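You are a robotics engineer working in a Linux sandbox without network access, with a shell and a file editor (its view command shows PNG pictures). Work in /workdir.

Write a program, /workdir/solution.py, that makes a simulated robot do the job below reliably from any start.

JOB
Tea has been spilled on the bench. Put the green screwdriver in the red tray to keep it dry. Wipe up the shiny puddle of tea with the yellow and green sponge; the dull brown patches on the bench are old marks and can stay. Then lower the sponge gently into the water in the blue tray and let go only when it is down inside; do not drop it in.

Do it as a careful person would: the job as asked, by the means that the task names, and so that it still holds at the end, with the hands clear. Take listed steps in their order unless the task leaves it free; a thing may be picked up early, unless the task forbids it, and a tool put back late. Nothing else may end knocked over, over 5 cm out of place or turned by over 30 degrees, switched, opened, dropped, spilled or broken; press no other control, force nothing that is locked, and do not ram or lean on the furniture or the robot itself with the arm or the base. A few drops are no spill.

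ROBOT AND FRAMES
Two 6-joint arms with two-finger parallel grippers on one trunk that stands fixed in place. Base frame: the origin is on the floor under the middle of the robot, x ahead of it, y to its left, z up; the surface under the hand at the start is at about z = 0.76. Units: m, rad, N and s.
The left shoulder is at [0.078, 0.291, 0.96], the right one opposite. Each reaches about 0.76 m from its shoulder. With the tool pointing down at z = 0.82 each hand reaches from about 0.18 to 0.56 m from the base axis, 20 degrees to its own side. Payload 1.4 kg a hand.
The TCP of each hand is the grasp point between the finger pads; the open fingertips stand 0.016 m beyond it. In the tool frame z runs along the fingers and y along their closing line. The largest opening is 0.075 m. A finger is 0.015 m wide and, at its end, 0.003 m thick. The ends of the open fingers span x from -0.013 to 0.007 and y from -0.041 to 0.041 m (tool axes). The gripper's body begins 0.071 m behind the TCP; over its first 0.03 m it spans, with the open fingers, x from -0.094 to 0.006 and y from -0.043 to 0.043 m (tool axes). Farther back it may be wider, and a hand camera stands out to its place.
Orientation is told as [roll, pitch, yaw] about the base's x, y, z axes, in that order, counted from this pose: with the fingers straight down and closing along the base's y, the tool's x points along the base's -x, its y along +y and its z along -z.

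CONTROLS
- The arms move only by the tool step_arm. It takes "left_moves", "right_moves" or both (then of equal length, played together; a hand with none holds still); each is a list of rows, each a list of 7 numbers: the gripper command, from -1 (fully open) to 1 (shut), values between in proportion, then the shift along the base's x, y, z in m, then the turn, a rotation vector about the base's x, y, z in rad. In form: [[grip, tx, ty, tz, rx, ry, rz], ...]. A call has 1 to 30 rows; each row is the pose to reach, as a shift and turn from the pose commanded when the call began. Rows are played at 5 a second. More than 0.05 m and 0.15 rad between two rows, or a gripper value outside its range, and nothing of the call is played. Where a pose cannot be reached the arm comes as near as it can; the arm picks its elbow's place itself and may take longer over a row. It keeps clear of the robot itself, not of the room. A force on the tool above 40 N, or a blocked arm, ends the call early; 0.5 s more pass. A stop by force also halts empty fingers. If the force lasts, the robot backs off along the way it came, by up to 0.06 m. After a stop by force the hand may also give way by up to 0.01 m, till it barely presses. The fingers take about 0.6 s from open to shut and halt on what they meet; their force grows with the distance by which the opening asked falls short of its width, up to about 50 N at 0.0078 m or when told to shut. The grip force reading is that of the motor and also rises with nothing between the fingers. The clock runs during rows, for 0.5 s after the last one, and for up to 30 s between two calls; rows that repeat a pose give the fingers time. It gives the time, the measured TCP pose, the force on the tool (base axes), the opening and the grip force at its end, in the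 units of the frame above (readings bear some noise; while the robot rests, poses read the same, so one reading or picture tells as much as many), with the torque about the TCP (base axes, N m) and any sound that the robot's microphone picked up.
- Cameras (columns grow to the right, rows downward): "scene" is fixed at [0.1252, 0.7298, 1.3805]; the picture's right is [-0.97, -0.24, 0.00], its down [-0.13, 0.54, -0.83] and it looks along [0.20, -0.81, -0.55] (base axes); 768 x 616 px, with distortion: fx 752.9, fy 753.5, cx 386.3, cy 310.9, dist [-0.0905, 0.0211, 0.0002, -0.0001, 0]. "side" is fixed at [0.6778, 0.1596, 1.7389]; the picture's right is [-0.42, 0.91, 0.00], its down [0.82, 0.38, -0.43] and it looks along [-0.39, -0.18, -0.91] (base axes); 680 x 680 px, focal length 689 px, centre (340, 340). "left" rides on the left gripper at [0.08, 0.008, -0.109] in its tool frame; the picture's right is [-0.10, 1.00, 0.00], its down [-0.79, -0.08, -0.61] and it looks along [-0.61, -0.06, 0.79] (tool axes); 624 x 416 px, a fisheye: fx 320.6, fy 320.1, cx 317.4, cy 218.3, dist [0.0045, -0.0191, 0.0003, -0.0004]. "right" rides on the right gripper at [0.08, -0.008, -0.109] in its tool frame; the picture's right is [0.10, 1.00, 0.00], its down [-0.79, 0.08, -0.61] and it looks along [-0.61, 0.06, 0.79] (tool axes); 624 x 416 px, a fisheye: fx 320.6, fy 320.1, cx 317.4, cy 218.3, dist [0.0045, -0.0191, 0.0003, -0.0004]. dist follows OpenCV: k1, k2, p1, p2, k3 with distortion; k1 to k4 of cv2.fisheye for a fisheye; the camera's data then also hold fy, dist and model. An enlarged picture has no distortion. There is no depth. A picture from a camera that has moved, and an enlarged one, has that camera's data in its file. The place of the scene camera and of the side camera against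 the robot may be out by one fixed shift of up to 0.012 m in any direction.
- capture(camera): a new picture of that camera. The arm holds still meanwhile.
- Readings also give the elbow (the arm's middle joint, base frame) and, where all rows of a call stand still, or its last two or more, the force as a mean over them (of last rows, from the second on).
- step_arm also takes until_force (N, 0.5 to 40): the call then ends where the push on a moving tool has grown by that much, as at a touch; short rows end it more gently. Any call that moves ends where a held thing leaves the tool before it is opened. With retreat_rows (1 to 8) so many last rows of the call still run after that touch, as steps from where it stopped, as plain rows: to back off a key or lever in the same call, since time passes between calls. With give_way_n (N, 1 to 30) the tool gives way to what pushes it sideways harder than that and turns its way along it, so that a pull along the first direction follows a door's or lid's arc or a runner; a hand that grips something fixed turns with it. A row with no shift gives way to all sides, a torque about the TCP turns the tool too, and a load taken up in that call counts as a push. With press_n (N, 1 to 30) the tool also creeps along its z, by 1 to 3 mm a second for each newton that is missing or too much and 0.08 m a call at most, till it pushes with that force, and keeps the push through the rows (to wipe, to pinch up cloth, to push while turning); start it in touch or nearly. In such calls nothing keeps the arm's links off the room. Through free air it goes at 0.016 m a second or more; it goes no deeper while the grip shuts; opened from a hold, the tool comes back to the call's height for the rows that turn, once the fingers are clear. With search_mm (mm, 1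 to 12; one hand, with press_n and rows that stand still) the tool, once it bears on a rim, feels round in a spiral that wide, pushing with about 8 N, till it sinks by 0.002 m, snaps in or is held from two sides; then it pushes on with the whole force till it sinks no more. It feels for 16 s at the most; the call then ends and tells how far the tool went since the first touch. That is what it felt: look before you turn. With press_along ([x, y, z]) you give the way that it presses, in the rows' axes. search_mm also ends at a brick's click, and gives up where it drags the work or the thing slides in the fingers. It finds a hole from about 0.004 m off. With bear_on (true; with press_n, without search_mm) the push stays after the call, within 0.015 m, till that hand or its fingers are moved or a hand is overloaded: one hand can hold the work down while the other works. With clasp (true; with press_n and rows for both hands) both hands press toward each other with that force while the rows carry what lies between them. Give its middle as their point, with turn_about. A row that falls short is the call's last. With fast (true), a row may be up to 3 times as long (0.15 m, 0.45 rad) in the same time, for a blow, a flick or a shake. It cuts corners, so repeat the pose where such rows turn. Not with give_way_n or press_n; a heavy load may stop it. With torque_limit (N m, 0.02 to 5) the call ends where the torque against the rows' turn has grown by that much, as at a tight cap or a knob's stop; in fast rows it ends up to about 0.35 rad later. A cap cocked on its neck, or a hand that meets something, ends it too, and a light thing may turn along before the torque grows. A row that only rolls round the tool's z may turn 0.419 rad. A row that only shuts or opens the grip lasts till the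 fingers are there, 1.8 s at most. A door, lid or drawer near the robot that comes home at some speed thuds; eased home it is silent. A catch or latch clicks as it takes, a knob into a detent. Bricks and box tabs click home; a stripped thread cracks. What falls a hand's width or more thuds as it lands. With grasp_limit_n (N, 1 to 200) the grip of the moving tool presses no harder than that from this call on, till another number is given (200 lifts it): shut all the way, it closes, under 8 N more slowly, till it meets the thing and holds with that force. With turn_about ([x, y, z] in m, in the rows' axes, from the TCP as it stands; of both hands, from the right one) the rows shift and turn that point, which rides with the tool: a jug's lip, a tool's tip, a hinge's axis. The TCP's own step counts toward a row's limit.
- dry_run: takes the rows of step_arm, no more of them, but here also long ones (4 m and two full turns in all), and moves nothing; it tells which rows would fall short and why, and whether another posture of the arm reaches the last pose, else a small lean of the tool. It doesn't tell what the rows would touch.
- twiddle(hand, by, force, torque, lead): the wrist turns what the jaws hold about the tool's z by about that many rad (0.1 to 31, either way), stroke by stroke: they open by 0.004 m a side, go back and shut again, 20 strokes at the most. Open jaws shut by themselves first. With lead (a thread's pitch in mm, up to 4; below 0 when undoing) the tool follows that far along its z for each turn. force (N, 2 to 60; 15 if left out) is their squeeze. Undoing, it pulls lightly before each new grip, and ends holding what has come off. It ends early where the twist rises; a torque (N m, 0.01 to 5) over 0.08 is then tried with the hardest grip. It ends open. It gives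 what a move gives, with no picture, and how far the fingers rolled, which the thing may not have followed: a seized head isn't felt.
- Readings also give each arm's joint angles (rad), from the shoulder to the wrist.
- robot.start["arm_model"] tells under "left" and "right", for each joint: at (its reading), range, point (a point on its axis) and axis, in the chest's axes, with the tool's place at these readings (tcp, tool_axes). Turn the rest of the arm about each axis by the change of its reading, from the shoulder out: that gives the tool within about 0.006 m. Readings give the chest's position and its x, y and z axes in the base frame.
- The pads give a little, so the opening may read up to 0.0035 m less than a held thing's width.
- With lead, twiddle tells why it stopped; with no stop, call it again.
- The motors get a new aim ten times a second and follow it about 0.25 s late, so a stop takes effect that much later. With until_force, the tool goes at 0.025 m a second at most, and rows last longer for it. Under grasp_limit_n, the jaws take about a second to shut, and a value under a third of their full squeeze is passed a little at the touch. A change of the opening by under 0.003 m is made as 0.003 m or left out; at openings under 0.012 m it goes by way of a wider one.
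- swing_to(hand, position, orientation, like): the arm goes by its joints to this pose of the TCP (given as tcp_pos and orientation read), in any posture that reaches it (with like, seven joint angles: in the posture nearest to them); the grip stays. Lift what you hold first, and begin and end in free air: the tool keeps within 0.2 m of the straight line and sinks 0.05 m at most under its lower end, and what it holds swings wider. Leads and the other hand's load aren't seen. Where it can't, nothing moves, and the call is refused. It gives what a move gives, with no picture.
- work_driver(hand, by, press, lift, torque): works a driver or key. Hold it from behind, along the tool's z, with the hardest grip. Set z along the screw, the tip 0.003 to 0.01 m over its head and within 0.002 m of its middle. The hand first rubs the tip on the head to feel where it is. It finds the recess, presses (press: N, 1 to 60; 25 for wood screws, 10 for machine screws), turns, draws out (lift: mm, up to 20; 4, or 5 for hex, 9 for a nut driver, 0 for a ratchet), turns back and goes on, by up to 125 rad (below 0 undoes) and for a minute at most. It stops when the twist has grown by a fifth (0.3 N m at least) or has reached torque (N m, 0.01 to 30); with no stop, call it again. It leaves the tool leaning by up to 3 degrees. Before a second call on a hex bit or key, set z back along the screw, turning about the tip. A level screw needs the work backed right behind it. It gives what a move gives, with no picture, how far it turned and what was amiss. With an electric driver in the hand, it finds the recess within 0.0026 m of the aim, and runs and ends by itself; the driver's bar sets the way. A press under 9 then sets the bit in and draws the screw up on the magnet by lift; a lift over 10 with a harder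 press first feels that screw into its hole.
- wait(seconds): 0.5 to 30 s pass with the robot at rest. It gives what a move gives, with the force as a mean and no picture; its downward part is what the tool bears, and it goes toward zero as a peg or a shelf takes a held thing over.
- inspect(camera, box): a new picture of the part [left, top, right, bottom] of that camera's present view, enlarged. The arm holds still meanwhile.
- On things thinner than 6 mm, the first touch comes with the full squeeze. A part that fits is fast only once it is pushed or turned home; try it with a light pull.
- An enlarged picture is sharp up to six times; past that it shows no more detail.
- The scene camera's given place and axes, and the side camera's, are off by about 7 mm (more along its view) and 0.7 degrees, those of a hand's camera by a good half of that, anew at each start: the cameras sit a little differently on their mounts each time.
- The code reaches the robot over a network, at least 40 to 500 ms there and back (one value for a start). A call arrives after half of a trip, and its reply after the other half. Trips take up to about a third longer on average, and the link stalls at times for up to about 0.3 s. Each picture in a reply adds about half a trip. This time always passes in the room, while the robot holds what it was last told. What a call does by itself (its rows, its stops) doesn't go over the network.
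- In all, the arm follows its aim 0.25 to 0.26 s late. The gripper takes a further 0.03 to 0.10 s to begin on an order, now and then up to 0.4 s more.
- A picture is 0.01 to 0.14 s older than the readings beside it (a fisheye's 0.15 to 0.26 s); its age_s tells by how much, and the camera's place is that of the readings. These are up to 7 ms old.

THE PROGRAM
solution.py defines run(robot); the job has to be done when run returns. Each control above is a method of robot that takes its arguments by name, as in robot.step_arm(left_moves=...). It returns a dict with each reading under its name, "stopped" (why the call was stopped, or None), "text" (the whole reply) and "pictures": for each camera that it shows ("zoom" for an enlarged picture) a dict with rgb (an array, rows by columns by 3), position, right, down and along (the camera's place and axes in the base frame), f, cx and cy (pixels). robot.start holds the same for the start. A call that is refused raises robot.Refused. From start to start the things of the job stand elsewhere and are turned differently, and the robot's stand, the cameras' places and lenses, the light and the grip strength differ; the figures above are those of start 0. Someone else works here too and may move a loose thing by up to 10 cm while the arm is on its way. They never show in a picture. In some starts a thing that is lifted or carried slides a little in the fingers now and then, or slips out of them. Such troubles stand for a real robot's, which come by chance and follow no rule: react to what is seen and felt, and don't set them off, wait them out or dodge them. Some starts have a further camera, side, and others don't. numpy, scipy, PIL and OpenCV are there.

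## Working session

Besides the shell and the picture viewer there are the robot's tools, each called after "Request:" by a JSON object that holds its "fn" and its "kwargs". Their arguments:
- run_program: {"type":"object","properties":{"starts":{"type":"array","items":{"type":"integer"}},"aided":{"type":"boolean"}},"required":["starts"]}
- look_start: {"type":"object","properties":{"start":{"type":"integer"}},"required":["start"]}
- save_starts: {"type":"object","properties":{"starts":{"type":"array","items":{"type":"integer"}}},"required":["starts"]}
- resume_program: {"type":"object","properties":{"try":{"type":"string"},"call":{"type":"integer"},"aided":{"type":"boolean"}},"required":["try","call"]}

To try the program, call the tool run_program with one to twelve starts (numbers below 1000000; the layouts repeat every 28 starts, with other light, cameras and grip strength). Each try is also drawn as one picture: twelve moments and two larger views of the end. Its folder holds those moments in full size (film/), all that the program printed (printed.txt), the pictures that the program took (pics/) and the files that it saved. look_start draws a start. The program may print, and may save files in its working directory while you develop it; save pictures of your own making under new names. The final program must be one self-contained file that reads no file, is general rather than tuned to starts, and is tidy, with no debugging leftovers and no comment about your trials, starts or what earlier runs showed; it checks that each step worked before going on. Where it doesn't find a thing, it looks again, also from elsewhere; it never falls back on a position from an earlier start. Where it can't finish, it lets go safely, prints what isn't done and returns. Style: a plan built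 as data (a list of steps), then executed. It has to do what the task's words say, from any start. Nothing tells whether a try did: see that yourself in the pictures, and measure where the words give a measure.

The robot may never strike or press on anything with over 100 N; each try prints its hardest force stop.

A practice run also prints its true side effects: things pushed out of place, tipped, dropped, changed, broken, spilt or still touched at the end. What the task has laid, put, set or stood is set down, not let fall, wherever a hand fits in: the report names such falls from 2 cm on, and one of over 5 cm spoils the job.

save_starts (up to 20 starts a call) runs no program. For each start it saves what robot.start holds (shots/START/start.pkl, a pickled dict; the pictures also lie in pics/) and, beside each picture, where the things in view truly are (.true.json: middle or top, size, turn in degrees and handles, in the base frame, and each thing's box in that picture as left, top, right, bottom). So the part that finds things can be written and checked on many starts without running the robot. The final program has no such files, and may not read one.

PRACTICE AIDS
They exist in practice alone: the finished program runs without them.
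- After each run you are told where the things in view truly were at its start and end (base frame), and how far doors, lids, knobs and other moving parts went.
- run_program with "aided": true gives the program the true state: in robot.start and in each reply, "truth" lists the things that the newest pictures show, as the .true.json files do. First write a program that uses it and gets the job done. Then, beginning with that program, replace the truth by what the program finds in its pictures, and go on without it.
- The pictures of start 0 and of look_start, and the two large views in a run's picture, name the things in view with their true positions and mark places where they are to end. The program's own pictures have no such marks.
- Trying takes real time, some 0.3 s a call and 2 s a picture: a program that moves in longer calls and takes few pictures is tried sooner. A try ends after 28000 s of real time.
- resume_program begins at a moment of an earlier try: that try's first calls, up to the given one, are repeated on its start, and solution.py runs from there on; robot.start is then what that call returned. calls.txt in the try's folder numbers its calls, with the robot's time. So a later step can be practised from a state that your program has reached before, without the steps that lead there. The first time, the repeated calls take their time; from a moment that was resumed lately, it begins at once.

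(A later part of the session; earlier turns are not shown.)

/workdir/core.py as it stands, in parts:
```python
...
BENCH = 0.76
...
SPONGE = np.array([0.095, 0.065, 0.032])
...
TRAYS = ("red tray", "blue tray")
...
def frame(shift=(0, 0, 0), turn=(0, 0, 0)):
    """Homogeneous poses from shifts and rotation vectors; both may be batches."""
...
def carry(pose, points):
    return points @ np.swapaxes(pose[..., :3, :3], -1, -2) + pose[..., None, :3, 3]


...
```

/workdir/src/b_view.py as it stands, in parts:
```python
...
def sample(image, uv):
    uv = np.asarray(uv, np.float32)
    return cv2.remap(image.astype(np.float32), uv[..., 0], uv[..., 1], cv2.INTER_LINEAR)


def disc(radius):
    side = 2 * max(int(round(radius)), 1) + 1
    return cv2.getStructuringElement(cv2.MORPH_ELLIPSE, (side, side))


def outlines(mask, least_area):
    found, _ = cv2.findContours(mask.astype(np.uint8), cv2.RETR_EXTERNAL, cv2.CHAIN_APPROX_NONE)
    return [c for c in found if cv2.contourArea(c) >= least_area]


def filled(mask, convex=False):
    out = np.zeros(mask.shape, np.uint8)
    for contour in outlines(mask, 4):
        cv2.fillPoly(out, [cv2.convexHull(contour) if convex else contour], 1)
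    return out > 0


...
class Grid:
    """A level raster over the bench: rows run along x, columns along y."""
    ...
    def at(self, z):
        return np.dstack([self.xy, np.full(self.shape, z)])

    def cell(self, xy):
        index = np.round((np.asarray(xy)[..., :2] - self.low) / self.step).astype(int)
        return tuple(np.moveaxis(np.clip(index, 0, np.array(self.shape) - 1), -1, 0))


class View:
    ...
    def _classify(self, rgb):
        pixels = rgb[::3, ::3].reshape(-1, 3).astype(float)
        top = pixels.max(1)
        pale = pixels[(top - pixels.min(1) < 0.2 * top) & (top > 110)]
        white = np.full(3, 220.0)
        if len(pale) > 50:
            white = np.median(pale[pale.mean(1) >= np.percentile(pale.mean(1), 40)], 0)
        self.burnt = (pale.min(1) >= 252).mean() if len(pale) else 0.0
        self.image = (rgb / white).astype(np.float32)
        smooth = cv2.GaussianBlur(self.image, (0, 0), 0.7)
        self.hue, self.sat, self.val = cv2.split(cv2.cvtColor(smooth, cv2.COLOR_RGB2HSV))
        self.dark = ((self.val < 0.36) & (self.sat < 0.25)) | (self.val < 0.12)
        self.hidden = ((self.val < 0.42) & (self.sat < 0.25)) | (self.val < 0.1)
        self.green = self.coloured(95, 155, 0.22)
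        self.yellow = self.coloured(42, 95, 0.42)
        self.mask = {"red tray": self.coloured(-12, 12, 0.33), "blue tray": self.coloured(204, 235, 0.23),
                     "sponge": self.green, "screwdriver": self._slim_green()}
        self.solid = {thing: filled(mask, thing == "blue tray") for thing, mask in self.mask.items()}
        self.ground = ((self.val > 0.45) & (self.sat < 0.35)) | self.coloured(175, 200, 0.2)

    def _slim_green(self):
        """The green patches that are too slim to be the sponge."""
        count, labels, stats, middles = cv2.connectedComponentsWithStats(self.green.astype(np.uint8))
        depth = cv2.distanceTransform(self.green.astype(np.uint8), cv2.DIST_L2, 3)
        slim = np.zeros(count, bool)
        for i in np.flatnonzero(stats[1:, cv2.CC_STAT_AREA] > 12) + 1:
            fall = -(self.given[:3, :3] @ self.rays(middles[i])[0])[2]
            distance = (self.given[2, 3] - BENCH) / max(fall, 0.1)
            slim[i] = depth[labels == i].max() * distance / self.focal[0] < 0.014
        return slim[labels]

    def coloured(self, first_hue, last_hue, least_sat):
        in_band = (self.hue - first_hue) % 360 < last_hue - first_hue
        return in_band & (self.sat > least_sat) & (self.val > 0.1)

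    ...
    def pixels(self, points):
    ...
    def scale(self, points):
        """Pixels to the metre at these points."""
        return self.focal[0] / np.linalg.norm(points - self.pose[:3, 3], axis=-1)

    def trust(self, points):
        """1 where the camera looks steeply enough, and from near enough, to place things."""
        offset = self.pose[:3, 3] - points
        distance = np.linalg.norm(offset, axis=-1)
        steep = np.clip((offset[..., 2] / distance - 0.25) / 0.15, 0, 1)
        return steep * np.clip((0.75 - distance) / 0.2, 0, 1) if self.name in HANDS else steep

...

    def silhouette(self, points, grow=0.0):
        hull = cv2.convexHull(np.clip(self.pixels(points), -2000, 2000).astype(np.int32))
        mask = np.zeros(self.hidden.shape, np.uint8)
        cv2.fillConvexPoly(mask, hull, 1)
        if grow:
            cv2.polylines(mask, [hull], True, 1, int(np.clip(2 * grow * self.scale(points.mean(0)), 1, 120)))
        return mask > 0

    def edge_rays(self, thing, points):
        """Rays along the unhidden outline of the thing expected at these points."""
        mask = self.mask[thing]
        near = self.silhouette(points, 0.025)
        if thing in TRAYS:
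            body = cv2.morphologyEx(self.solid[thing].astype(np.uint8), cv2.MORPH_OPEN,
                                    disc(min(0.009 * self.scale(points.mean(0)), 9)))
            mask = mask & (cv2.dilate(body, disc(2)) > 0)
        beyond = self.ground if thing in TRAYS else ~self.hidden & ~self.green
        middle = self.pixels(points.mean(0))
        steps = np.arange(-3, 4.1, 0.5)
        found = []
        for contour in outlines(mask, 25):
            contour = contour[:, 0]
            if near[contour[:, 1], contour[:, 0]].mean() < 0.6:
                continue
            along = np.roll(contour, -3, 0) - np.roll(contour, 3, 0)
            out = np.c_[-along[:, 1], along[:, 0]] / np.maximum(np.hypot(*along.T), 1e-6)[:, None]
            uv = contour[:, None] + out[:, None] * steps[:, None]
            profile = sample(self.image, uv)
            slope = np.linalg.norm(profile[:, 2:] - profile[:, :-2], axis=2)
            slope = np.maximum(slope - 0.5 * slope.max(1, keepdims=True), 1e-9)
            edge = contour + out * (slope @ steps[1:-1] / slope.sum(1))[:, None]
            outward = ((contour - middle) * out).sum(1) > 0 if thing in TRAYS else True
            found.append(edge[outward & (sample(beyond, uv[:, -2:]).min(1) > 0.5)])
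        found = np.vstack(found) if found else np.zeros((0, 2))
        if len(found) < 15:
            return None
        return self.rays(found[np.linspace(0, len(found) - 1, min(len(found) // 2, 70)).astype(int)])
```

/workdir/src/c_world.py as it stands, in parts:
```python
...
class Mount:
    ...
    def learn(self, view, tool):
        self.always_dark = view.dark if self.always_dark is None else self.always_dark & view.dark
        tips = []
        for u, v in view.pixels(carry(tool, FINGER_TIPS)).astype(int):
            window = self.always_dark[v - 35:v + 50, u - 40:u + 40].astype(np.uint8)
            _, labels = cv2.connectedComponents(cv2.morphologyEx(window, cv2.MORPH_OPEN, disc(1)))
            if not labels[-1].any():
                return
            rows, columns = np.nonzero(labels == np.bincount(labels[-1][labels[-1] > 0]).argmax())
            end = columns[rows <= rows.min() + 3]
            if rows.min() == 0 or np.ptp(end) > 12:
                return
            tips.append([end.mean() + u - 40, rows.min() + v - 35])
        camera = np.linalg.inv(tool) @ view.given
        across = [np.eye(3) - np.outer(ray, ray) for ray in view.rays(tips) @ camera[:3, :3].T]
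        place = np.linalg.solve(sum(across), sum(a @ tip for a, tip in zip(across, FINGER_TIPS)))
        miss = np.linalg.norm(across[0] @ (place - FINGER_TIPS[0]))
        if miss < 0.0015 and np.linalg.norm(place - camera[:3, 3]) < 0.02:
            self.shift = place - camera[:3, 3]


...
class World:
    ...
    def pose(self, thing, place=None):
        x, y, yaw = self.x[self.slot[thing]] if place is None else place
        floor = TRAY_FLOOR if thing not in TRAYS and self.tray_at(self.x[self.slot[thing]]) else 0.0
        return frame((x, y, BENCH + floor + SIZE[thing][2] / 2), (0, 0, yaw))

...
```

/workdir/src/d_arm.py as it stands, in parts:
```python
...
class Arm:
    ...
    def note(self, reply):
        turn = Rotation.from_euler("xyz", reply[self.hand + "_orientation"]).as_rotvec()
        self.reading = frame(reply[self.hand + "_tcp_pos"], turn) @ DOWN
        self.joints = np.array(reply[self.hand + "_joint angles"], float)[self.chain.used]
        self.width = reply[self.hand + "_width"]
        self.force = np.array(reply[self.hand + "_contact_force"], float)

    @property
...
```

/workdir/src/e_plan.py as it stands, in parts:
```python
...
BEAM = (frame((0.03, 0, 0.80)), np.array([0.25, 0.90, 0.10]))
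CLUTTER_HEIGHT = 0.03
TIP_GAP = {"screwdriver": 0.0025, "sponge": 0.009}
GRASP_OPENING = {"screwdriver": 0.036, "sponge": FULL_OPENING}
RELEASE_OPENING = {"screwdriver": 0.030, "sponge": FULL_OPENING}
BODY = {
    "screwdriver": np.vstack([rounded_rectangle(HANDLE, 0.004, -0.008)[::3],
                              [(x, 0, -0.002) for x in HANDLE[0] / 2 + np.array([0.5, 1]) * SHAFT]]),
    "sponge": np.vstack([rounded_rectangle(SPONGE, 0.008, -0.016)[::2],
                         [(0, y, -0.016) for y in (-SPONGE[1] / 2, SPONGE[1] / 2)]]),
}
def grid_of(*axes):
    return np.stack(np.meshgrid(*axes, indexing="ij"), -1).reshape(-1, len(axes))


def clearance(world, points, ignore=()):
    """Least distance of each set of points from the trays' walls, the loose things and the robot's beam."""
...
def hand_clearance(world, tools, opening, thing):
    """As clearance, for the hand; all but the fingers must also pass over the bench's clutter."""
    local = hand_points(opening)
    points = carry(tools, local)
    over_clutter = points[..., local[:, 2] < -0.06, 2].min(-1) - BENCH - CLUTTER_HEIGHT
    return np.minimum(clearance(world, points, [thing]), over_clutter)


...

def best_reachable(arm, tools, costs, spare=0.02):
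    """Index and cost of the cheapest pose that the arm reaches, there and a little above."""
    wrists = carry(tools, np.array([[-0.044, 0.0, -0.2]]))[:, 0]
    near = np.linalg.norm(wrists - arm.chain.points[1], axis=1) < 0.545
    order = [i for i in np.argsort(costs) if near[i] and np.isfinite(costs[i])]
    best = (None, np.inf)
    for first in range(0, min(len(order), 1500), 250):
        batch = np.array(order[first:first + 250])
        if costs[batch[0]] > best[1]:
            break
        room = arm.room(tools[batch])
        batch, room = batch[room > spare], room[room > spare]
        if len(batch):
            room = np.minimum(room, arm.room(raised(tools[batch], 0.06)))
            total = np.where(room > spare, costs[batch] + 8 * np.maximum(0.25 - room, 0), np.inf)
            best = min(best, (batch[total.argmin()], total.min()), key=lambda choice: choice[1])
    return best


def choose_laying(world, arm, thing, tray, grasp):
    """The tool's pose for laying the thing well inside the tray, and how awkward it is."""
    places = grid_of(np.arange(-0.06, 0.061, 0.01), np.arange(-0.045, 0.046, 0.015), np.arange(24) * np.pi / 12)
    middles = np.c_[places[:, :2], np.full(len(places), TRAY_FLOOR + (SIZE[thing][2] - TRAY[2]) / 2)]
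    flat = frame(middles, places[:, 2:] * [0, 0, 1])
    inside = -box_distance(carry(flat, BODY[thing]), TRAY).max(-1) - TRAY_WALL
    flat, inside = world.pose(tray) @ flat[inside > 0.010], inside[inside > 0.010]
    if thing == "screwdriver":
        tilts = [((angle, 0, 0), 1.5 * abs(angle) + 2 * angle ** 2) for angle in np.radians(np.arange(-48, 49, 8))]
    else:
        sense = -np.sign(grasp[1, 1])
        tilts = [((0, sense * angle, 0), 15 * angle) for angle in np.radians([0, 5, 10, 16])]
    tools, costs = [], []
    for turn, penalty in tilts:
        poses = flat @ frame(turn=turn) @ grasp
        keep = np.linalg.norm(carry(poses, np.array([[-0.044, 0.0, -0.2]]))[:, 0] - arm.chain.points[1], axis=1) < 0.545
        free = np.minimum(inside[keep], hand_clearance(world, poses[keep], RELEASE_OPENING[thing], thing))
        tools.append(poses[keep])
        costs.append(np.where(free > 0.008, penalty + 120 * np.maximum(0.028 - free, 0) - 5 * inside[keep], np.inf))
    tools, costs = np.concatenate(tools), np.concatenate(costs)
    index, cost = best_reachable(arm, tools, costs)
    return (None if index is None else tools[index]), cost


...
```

View /workdir/tmp/m1.png

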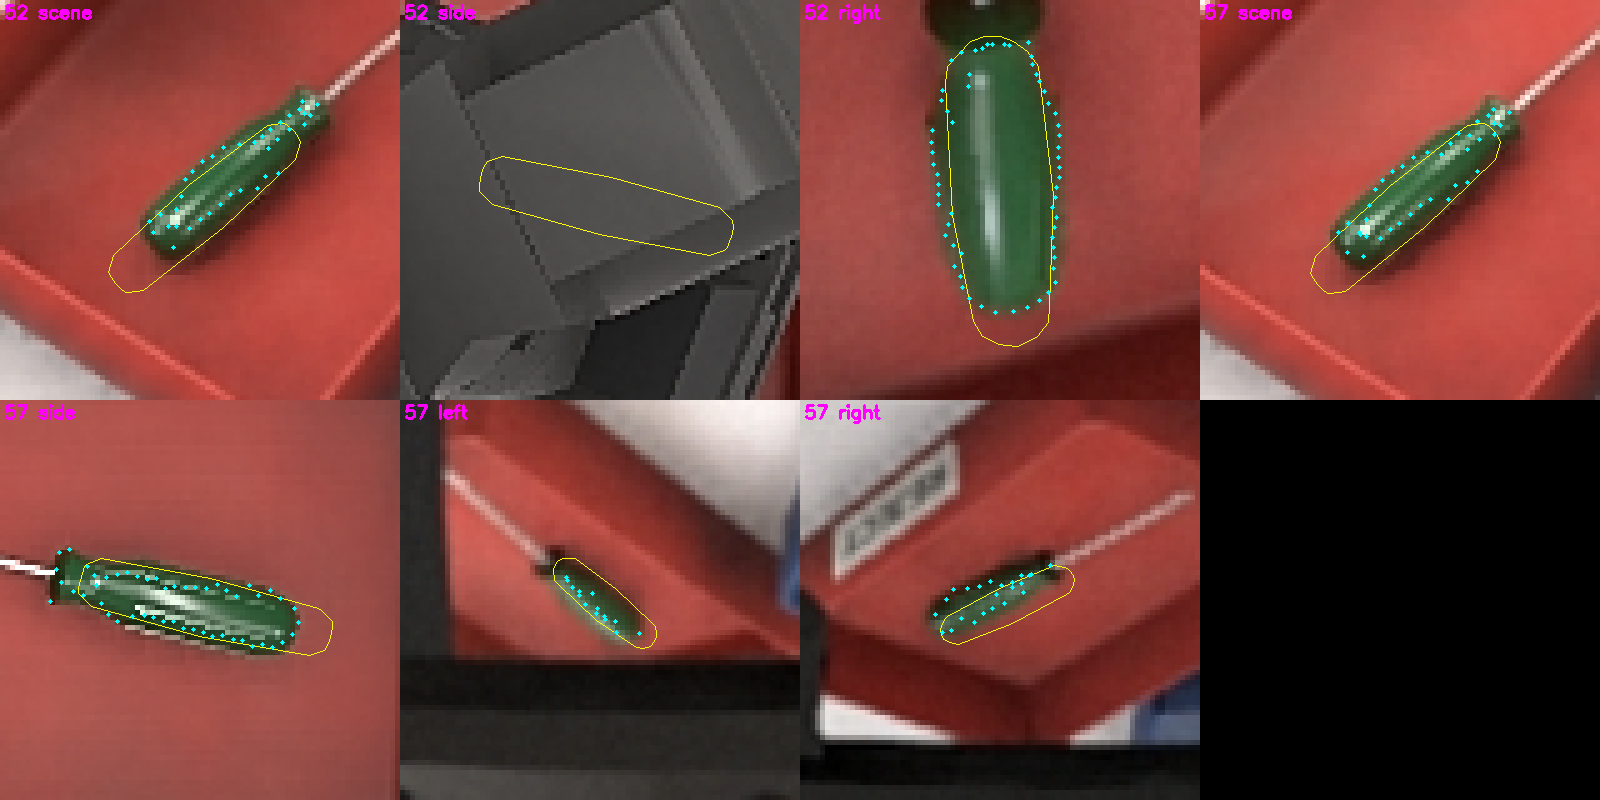

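```bash
cd /workdir && python3 - <<'EOF'
import re
p='src/b_view.py'; s=open(p).read()
s=s.replace('''        self.yellow = self.coloured(42, 95, 0.42)
''','')
s=s.replace('''"screwdriver": self._slim_green()}''','''"screwdriver": self._handles()}''')
s=s.replace('''    def _slim_green(self):
        """The green patches that are too slim to be the sponge."""''','''    def _handles(self):
        """The green patches too slim to be the sponge, with the olive rims that reflections give them."""''')
s=s.replace('''        return slim[labels]
''','''        mask, olive = slim[labels], self.coloured(40, 96, 0.2) & (self.val < 0.45)
        for _ in range(12):
            mask |= olive & (cv2.dilate(mask.astype(np.uint8), disc(1)) > 0)
        return mask
''')
s=s.replace('''    def silhouette(self''','''    def blank(self, points):
        """Marks whatever lies at or behind a thing with these corners as unseen."""
        if ((points - self.pose[:3, 3]) @ self.pose[:3, 2]).min() > 0.01:
            cover = self.silhouette(points, 0.012)
            self.hidden |= cover
            for mask in (self.ground, *self.mask.values(), *self.solid.values()):
                mask &= ~cover

    def silhouette(self''')
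s=s.replace('''beyond = self.ground if thing in TRAYS else ~self.hidden & ~self.green''','''beyond = self.ground if thing in TRAYS else ~self.hidden & ~self.green & ~mask''')
open(p,'w').write(s)

p='src/d_arm.py'; s=open(p).read()
s=s.replace('''        self.force = np.array(reply[self.hand + "_contact_force"], float)
''','''        self.squeeze = reply[self.hand + "_grasp_force"]
''')
open(p,'w').write(s)
EOF
cat > src/f_tea.py <<'EOF'


# ------------------------------------------------------------------ the tea

class Surface:
    """What pictures show of the bench top, as weighted votes for each cell."""

    GRID = Grid((0.12, -0.45), (0.80, 0.45), 0.002)

    def __init__(self):
        self.tinted, self.glossy, self.white, self.seen = np.zeros((4, *self.GRID.shape))

    def add(self, views):
        points = self.GRID.at(BENCH)
        for view in views:
            uv = view.pixels(points)
            hue, sat = sample(view.hue, uv), sample(view.sat, uv)
            exposed = np.clip((0.97 - view.burnt) / 0.3, 0.02, 1)
            weight = view.trust(points) * (sample(~view.hidden, uv) > 0.99) * exposed
            amber = (hue > 30) & (hue < 58) & (sat > 0.12) & (sat < 0.48)
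            rough = cv2.medianBlur(np.abs(sat - cv2.blur(sat, (5, 5))), 5) / np.maximum(sat, 0.01)
            self.tinted += weight * filled(amber)
            self.glossy += weight * (amber & (sat > 0.24) & (rough < 0.022))
            self.white += weight * ((sat < 0.12) & (sample(view.val, uv) > 0.5))
            self.seen += weight

    def puddle(self):
        """The cells of a smooth, amber patch amid white bench, or None.  Old marks are mottled and greyer."""
        count, labels = cv2.connectedComponents(opened(self.tinted > 0.4 * self.seen, 2).astype(np.uint8))
        best, most = None, 0.0004
        for patch in (labels == i for i in range(1, count)):
            around = grown(patch, 6) & ~patch
            gloss = self.glossy[patch].sum() / self.seen[patch].sum()
            area = gloss * patch.sum() * self.GRID.step ** 2
            in_full_view = (self.seen[around] > 0.2).mean() > 0.9
            if gloss > 0.2 and area > most and in_full_view and self.white[around].sum() > 0.6 * self.seen[around].sum():
                best, most = filled(patch), area
        return best

    def clean(self):
        return self.white > 0.7 * self.seen

    def bare(self):
        return self.white + self.tinted > 0.3 * self.seen

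    def amber(self):
        return opened(self.tinted > 0.3 * self.seen, 1)


def choose_strokes(world, arm, grasp, tea, clutter):
    """Four poses of the tool, the ends of two lanes that sweep the sponge over the tea, and their cost."""
    points = Surface.GRID.xy[tea]
    middle = (points.min(0) + points.max(0)) / 2
    points = points[::len(points) // 200 + 1] - middle
    lanes, stations = np.arange(-0.04, 0.041, 0.005), np.arange(-0.08, 0.081, 0.01)
    first, second = np.nonzero(np.triu(np.tril(np.ones((17, 17)), 8), 1))
    start, end = np.nonzero(np.triu(np.ones((17, 17)), 6))
    plans = []
    for yaw in np.arange(24) * np.pi / 12:
        base = frame((*middle, BENCH + SPONGE[2] / 2), (0, 0, yaw))
        if arm.room([base @ grasp])[0] < 0:
            continue
        sponges = base @ frame(grid_of(lanes, stations, [0]))
        rims = carry(sponges, BODY["sponge"])
        free = np.minimum(clearance(world, rims), hand_clearance(world, sponges @ grasp, SPONGE[1], "sponge"))
        harm = 1e3 * ((free < 0.008) | ~within_reach(arm, sponges @ grasp)) + 10 * np.maximum(0.018 - free, 0)
        harm += 0.1 * clutter[Surface.GRID.cell(rims)].sum(1)
        sums = np.pad(harm.reshape(17, 17).cumsum(0).cumsum(1), ((1, 0), (1, 0)))
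        sums = sums[second + 1] - sums[first]
        u, v = (points @ base[:2, :2]).T
        off_lane = np.minimum(np.abs(u - lanes[first, None]), np.abs(u - lanes[second, None]))
        across = np.clip((SPONGE[0] / 2 - off_lane) / WIPE_MARGIN, 0, 1)
        along = np.clip(np.minimum(v - stations[start, None], stations[end, None] - v) / (2 * WIPE_MARGIN) + 0.55, 0, 1)
        costs = 100 * (1 - across @ along.T / len(points)) + sums[:, end + 1] - sums[:, start]
        costs += 0.02 * ((second - first)[:, None] + end - start)
        i, j = np.unravel_index(costs.argmin(), costs.shape)
        corners = np.c_[lanes[[first[i], first[i], second[i], second[i]]],
                        stations[[start[j], end[j], end[j], start[j]]], np.zeros(4)]
        tools = base @ frame(corners) @ grasp
        room = arm.room(tools).min()
        if room > 0.04 and costs[i, j] < 90:
            plans.append((tools, costs[i, j] + 8 * max(0.25 - room, 0)))
    return min(plans, key=lambda plan: plan[1], default=(None, np.inf))
EOF
python3 - <<'EOF'
p='/workdir/src/b_view.py'; s=open(p).read()
s=s.replace('''def outlines(mask''','''def grown(mask, radius):
    return cv2.dilate(mask.astype(np.uint8), disc(radius)) > 0


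def opened(mask, radius):
    return cv2.morphologyEx(mask.astype(np.uint8), cv2.MORPH_OPEN, disc(radius)) > 0


def outlines(mask''')
s=s.replace("mask |= olive & (cv2.dilate(mask.astype(np.uint8), disc(1)) > 0)","mask |= olive & grown(mask, 1)")
s=s.replace('''            body = cv2.morphologyEx(self.solid[thing].astype(np.uint8), cv2.MORPH_OPEN,
                                    disc(min(0.009 * self.scale(points.mean(0)), 9)))
            mask = mask & (cv2.dilate(body, disc(2)) > 0)
''','''            mask = mask & grown(opened(self.solid[thing], min(0.009 * self.scale(points.mean(0)), 9)), 2)
''')
open(p,'w').write(s)
p='/workdir/src/c_world.py'; s=open(p).read()
s=s.replace('''            window = self.always_dark[v - 35:v + 50, u - 40:u + 40].astype(np.uint8)
            _, labels = cv2.connectedComponents(cv2.morphologyEx(window, cv2.MORPH_OPEN, disc(1)))
''','''            window = self.always_dark[v - 35:v + 50, u - 40:u + 40]
            _, labels = cv2.connectedComponents(opened(window, 1).astype(np.uint8))
''')
open(p,'w').write(s)
p='/workdir/src/e_plan.py'; s=open(p).read()
s=s.replace('''def best_reachable(arm, tools, costs, spare=0.02):
    """Index and cost of the cheapest pose that the arm reaches, there and a little above."""
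    wrists = carry(tools, np.array([[-0.044, 0.0, -0.2]]))[:, 0]
    near = np.linalg.norm(wrists - arm.chain.points[1], axis=1) < 0.545
    order = [i for i in np.argsort(costs) if near[i] and np.isfinite(costs[i])]
''','''def within_reach(arm, tools):
    """A quick first test: whether the wrist would be near enough to the shoulder."""
    wrists = carry(tools, np.array([[-0.044, 0.0, -0.2]]))[:, 0]
    return np.linalg.norm(wrists - arm.chain.points[1], axis=1) < 0.545


def best_reachable(arm, tools, costs, spare=0.02):
    """Index and cost of the cheapest pose that the arm reaches, there and a little above."""
    order = [i for i in np.argsort(costs) if np.isfinite(costs[i])]
''')
s=s.replace('''        keep = np.linalg.norm(carry(poses, np.array([[-0.044, 0.0, -0.2]]))[:, 0] - arm.chain.points[1], axis=1) < 0.545
''','''        keep = within_reach(arm, poses)
''')
s=s.replace('''CLUTTER_HEIGHT = 0.03
''','''CLUTTER_HEIGHT = 0.03
WIPE_MARGIN = 0.018
''')
open(p,'w').write(s)
EOF
cat tmp/t_plan.py; cat lib.py
```

```text
import sys,time; sys.path.insert(0,'/workdir')
import lib
exec(''.join(open(f'/workdir/src/{n}.py').read() for n in('a_geometry','b_view','c_world','d_arm','e_plan')))
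np.set_printoptions(precision=2,suppress=True,linewidth=170)
class R:
    Refused=KeyError
    def dry_run(s,**k): return {}
for i in range(28):
    s=lib.load(i); T=lib.tposes(lib.truth(i)); w=World(); r=R(); r.start=s
    T['driver'][:2]-=0.0315*np.array([np.cos(T['driver'][2]),np.sin(T['driver'][2])])
    for a,b in(('red tray','red'),('blue tray','blue'),('sponge','sponge'),('screwdriver','driver')): w.x[w.slot[a]]=T[b]; w.known.add(a)
    arms=[Arm(r,h,w) for h in HANDS]; out=f'{i:2d} '
    for thing,tray in(('screwdriver','red tray'),('sponge','blue tray')):
        t=time.time(); arm,g=choose_grasp(w,arms,thing,tray); t=time.time()-t
        if arm is None: out+=' NONE '; continue
        tool,c=choose_laying(w,arm,thing,tray,g); ob=tool@np.linalg.inv(g); loc=np.linalg.inv(w.pose(tray))@ob
        ins=-box_distance(carry(loc,BODY[thing]),TRAY).max()-TRAY_WALL
        out+=f'| {arm.hand:5s} glean {np.degrees(np.arccos(-g[2,2])):3.0f} j7 {arm.chain.solve((w.pose(thing)@g)[None])[0][0,5]:5.2f} tilt {np.degrees(np.arccos(min(1,ob[2,2]))):3.0f} ins {ins*1000:3.0f} free {hand_clearance(w,tool,RELEASE_OPENING[thing],thing)*1000:3.0f} room {arm.room(tool[None])[0]:.2f} c {c:.1f} {t:.1f}s '
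    print(out)
import numpy as np, cv2, pickle, json, glob
from scipy.spatial.transform import Rotation as Rot
from scipy.optimize import least_squares
DOWN=np.diag([-1.,1.,-1.])
class View:
    def __init__(s,p):
        s.rgb=np.asarray(p['rgb']); s.pos=np.array(p['position'],float)
        A=np.array([p['right'],p['down'],p['along']],float).T
        u,_,vt=np.linalg.svd(A); s.R=u@vt
        s.f=np.array([p['f'],p.get('fy',p['f'])],float); s.c=np.array([p['cx'],p['cy']],float)
        s.model=p.get('model'); s.dist=np.array(p.get('dist',np.zeros(5)),float)
        s.K=np.array([[s.f[0],0,s.c[0]],[0,s.f[1],s.c[1]],[0,0,1]])
    def local_rays(s,uv):
        uv=np.asarray(uv,float).reshape(-1,2); q=(uv-s.c)/s.f
        if s.model=='fisheye':
            rd=np.maximum(np.hypot(*q.T),1e-9); th=rd.copy(); k=s.dist
            for _ in range(8):
                t2=th*th; th=rd/(1+t2*(k[0]+t2*(k[1]+t2*(k[2]+t2*k[3]))))
            return np.c_[q*(np.sin(th)/rd)[:,None],np.cos(th)]
        if s.model: q=cv2.undistortPoints(uv[:,None],s.K,s.dist)[:,0]
        d=np.c_[q,np.ones(len(q))]; return d/np.linalg.norm(d,axis=1)[:,None]
    def local_pixels(s,c):
        if s.model=='fisheye':
            r=np.maximum(np.hypot(c[:,0],c[:,1]),1e-9); th=np.arctan2(r,c[:,2]); k=s.dist; t2=np.minimum(th,1.5)**2
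            q=c[:,:2]*(th*(1+t2*(k[0]+t2*(k[1]+t2*(k[2]+t2*k[3]))))/r)[:,None]
        else:
            q=c[:,:2]/np.maximum(c[:,2:],1e-6)
            if s.model:
                k=s.dist; r2=np.minimum((q*q).sum(1),1.0); x,y=q.T; g=1+r2*(k[0]+r2*(k[1]+r2*k[4]))
                q=np.c_[x*g+2*k[2]*x*y+k[3]*(r2+2*x*x),y*g+k[2]*(r2+2*y*y)+2*k[3]*x*y]
        return q*s.f+s.c
    def pixels(s,P): return s.local_pixels((np.asarray(P,float).reshape(-1,3)-s.pos)@s.R)
    def on_plane(s,uv,z):
        d=s.local_rays(uv)@s.R.T
        return s.pos+d*((z-s.pos[2])/np.minimum(d[:,2],-1e-3))[:,None]
    def ortho(s,x0,x1,y0,y1,res,z=0.76):
        X,Y=np.meshgrid(np.arange(x0,x1,res),np.arange(y0,y1,res),indexing='ij')
        uv=s.pixels(np.c_[X.ravel(),Y.ravel(),np.full(X.size,z)]).astype(np.float32).reshape(*X.shape,2)
        return cv2.remap(s.rgb,uv[...,0],uv[...,1],cv2.INTER_LINEAR)
def truth(i):
    th={}
    for f in glob.glob(f'/workdir/shots/{i}/pics/*.true.json'):
        for t in json.load(open(f))['things']: th.setdefault(t['name'],t)
    return th
def load(i): return pickle.load(open(f'/workdir/shots/{i}/start.pkl','rb'))
def tposes(th):
    if isinstance(th,list): th={t['name']:t for t in th}
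    o={}
    if 'terminal screwdriver' in th: t=th['terminal screwdriver']; o['driver']=np.array([*t['centre'][:2],np.radians(t['yaw'])])
    if 'tray reject' in th: t=th['tray reject']; o['red']=np.array([*t['top'][:2],np.radians(t['yaw'])])
    if 'TO TEST tray' in th: t=th['TO TEST tray']; o['blue']=np.array([*t['centre'][:2],np.radians(t['yaw'])])
    if 'sponge' in th:
        t=th['sponge']; c=np.array(t['corners'])[:,:2]; e=[c[1]-c[0],c[2]-c[1],c[3]-c[2],c[0]-c[3]]
        d=(e[1]-e[3]) if np.linalg.norm(e[1])>np.linalg.norm(e[0]) else e[0]-e[2]
        o['sponge']=np.array([*t['centre'][:2],np.arctan2(d[1],d[0])])
    return o

def balanced(rgb):
    x=rgb[::3,::3].reshape(-1,3).astype(float); mx=x.max(1)
    x=x[(mx-x.min(1)<0.2*mx)&(mx>110)]
    w=np.median(x[x.mean(1)>=np.percentile(x.mean(1),40)],0) if len(x)>50 else np.full(3,220.)
    return (rgb/w).astype(np.float32)
def masks(v):
    if hasattr(v,'m'): return v.m
    v.img=balanced(v.rgb)
    h,s,val=cv2.split(cv2.cvtColor(cv2.GaussianBlur(v.img,(0,0),0.7),cv2.COLOR_RGB2HSV))
    band=lambda a,b:(h-a)%360<b-a
    m=dict(red=band(-12,12)&(s>0.35)&(val>0.1),blue=band(204,235)&(s>0.25)&(val>0.1),
           green=band(95,155)&(s>0.22)&(val>0.1),yellow=band(41,95)&(s>0.4)&(val>0.15),
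           ground=((val>0.45)&(s<0.35))|(band(175,200)&(s>0.2)&(val>0.2)))
    v.m=m; v.hsv=(h,s,val); return m
def rbox(l,w,r,z):
    a=np.linspace(0,np.pi/2,5); q=np.c_[l/2-r+r*np.cos(a),w/2-r+r*np.sin(a)]
    q=np.vstack([q,q[::-1]*[-1,1],-q,q[::-1]*[1,-1]]); return np.c_[q,np.full(len(q),z)]
def place(shape,p,z=0.76):
    c,s=np.cos(p[2]),np.sin(p[2]); return shape@np.array([[c,s,0],[-s,c,0],[0,0,1]])+[p[0],p[1],z]
def blobs(mask,min_px=40):
    mask=cv2.morphologyEx(mask.astype(np.uint8),cv2.MORPH_OPEN,np.ones((2,2),np.uint8),anchor=(0,0)) if False else mask.astype(np.uint8)
    cs,_=cv2.findContours(mask,cv2.RETR_EXTERNAL,cv2.CHAIN_APPROX_NONE)
    cs=[c[:,0].astype(float) for c in cs if cv2.contourArea(c)>=min_px]
    return sorted(cs,key=lambda c:-cv2.contourArea(c.astype(np.float32)))
def sample(img,uv):
    uv=uv.astype(np.float32); return cv2.remap(img,uv[...,0],uv[...,1],cv2.INTER_LINEAR,borderMode=cv2.BORDER_CONSTANT)
def edge(v,c,n=80):
    t=np.roll(c,-3,0)-np.roll(c,3,0); t/=np.maximum(np.linalg.norm(t,axis=1),1e-6)[:,None]
    nrm=np.c_[-t[:,1],t[:,0]]
    k=np.arange(-3,4.1,0.5); uv=c[:,None]+nrm[:,None]*k[None,:,None]
    ok=sample((v.m['ground']|v.m['yellow']).astype(np.float32),uv[:,-2:]).min(1)>0.5
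    prof=sample(v.img,uv); g=np.linalg.norm(prof[:,2:]-prof[:,:-2],axis=2)
    g=np.maximum(g-0.5*g.max(1,keepdims=True),0)+1e-9
    pts=(c+nrm*((g*k[1:-1]).sum(1)/g.sum(1))[:,None])[ok]
    if len(pts)>n: pts=pts[np.linspace(0,len(pts)-1,n).astype(int)]
    return pts
def gap(rays,P):
    """signed angle of rays outside the outline of points P (camera frame)"""
    a=P.mean(0); a/=np.linalg.norm(a); e1=np.cross(a,[0.,1,0.01]); e1/=np.linalg.norm(e1); e2=np.cross(a,e1)
    q=np.c_[P@e1,P@e2]/np.maximum(P@a,1e-3)[:,None]
    H=P[cv2.convexHull(q.astype(np.float32),returnPoints=False)[:,0]]
    N=np.cross(H,np.roll(H,-1,0)); N/=np.maximum(np.linalg.norm(N,axis=1),1e-12)[:,None]; N*=-np.sign(N@a)[:,None]
    return (rays@N.T).max(1)

class Chain:
    def __init__(s,model,chest):
        k=[0,1,3,4,5,6]
        s.at=np.array(model['at'])[k]; s.lim=np.array(model['range'])[k]
        s.pt=np.array(model['point'])[k]+chest; s.ax=np.array(model['axis'])[k]; s.ax/=np.linalg.norm(s.ax,axis=1)[:,None]
        s.tcp=np.array(model['tcp'])+chest; u,_,vt=np.linalg.svd(np.array(model['tool_axes']).T); s.R0=u@vt
        s.K=np.array([[[0,-z,y],[z,0,-x],[-y,x,0]] for x,y,z in s.ax]); s.K2=s.K@s.K
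    def fk(s,q):
        n=len(q); R=np.tile(np.eye(3),(n,1,1)); t=np.zeros((n,3)); A=[]; P=[]
        for j in range(6):
            A.append(R@s.ax[j]); P.append(R@s.pt[j]+t); d=(q[:,j]-s.at[j])[:,None,None]
            R=R@(np.eye(3)+np.sin(d)*s.K[j]+(1-np.cos(d))*s.K2[j]); t=P[-1]-R@s.pt[j]
        return R@s.tcp+t,R@s.R0,np.stack(A,1),np.stack(P,1)
    def ik(s,p,R,q0=None):
        p=np.asarray(p,float).reshape(-1,3); R=np.asarray(R).reshape(-1,3,3)
        q=np.tile(s.at,(len(p),1)) if q0 is None else np.broadcast_to(q0,(len(p),6)).copy()
        for it in range(30):
            pp,RR,A,P=s.fk(q)
            e=np.c_[p-pp,0.2*Rot.from_matrix(R@RR.transpose(0,2,1)).as_rotvec()]
            J=np.concatenate([np.cross(A,pp[:,None]-P),0.2*A],2)
            dq=np.linalg.solve(J@J.transpose(0,2,1)+1e-4*np.eye(6),J@e[...,None])[...,0]
            q=np.clip(q+dq*np.minimum(1,0.4/np.abs(dq).max(1).clip(1e-9))[:,None],s.lim[:,0],s.lim[:,1])
        m=np.minimum(q-s.lim[:,0],s.lim[:,1]-q).min(1)
        return q,np.where(np.linalg.norm(e,axis=1)<0.001,m,-np.linalg.norm(e,axis=1))
```

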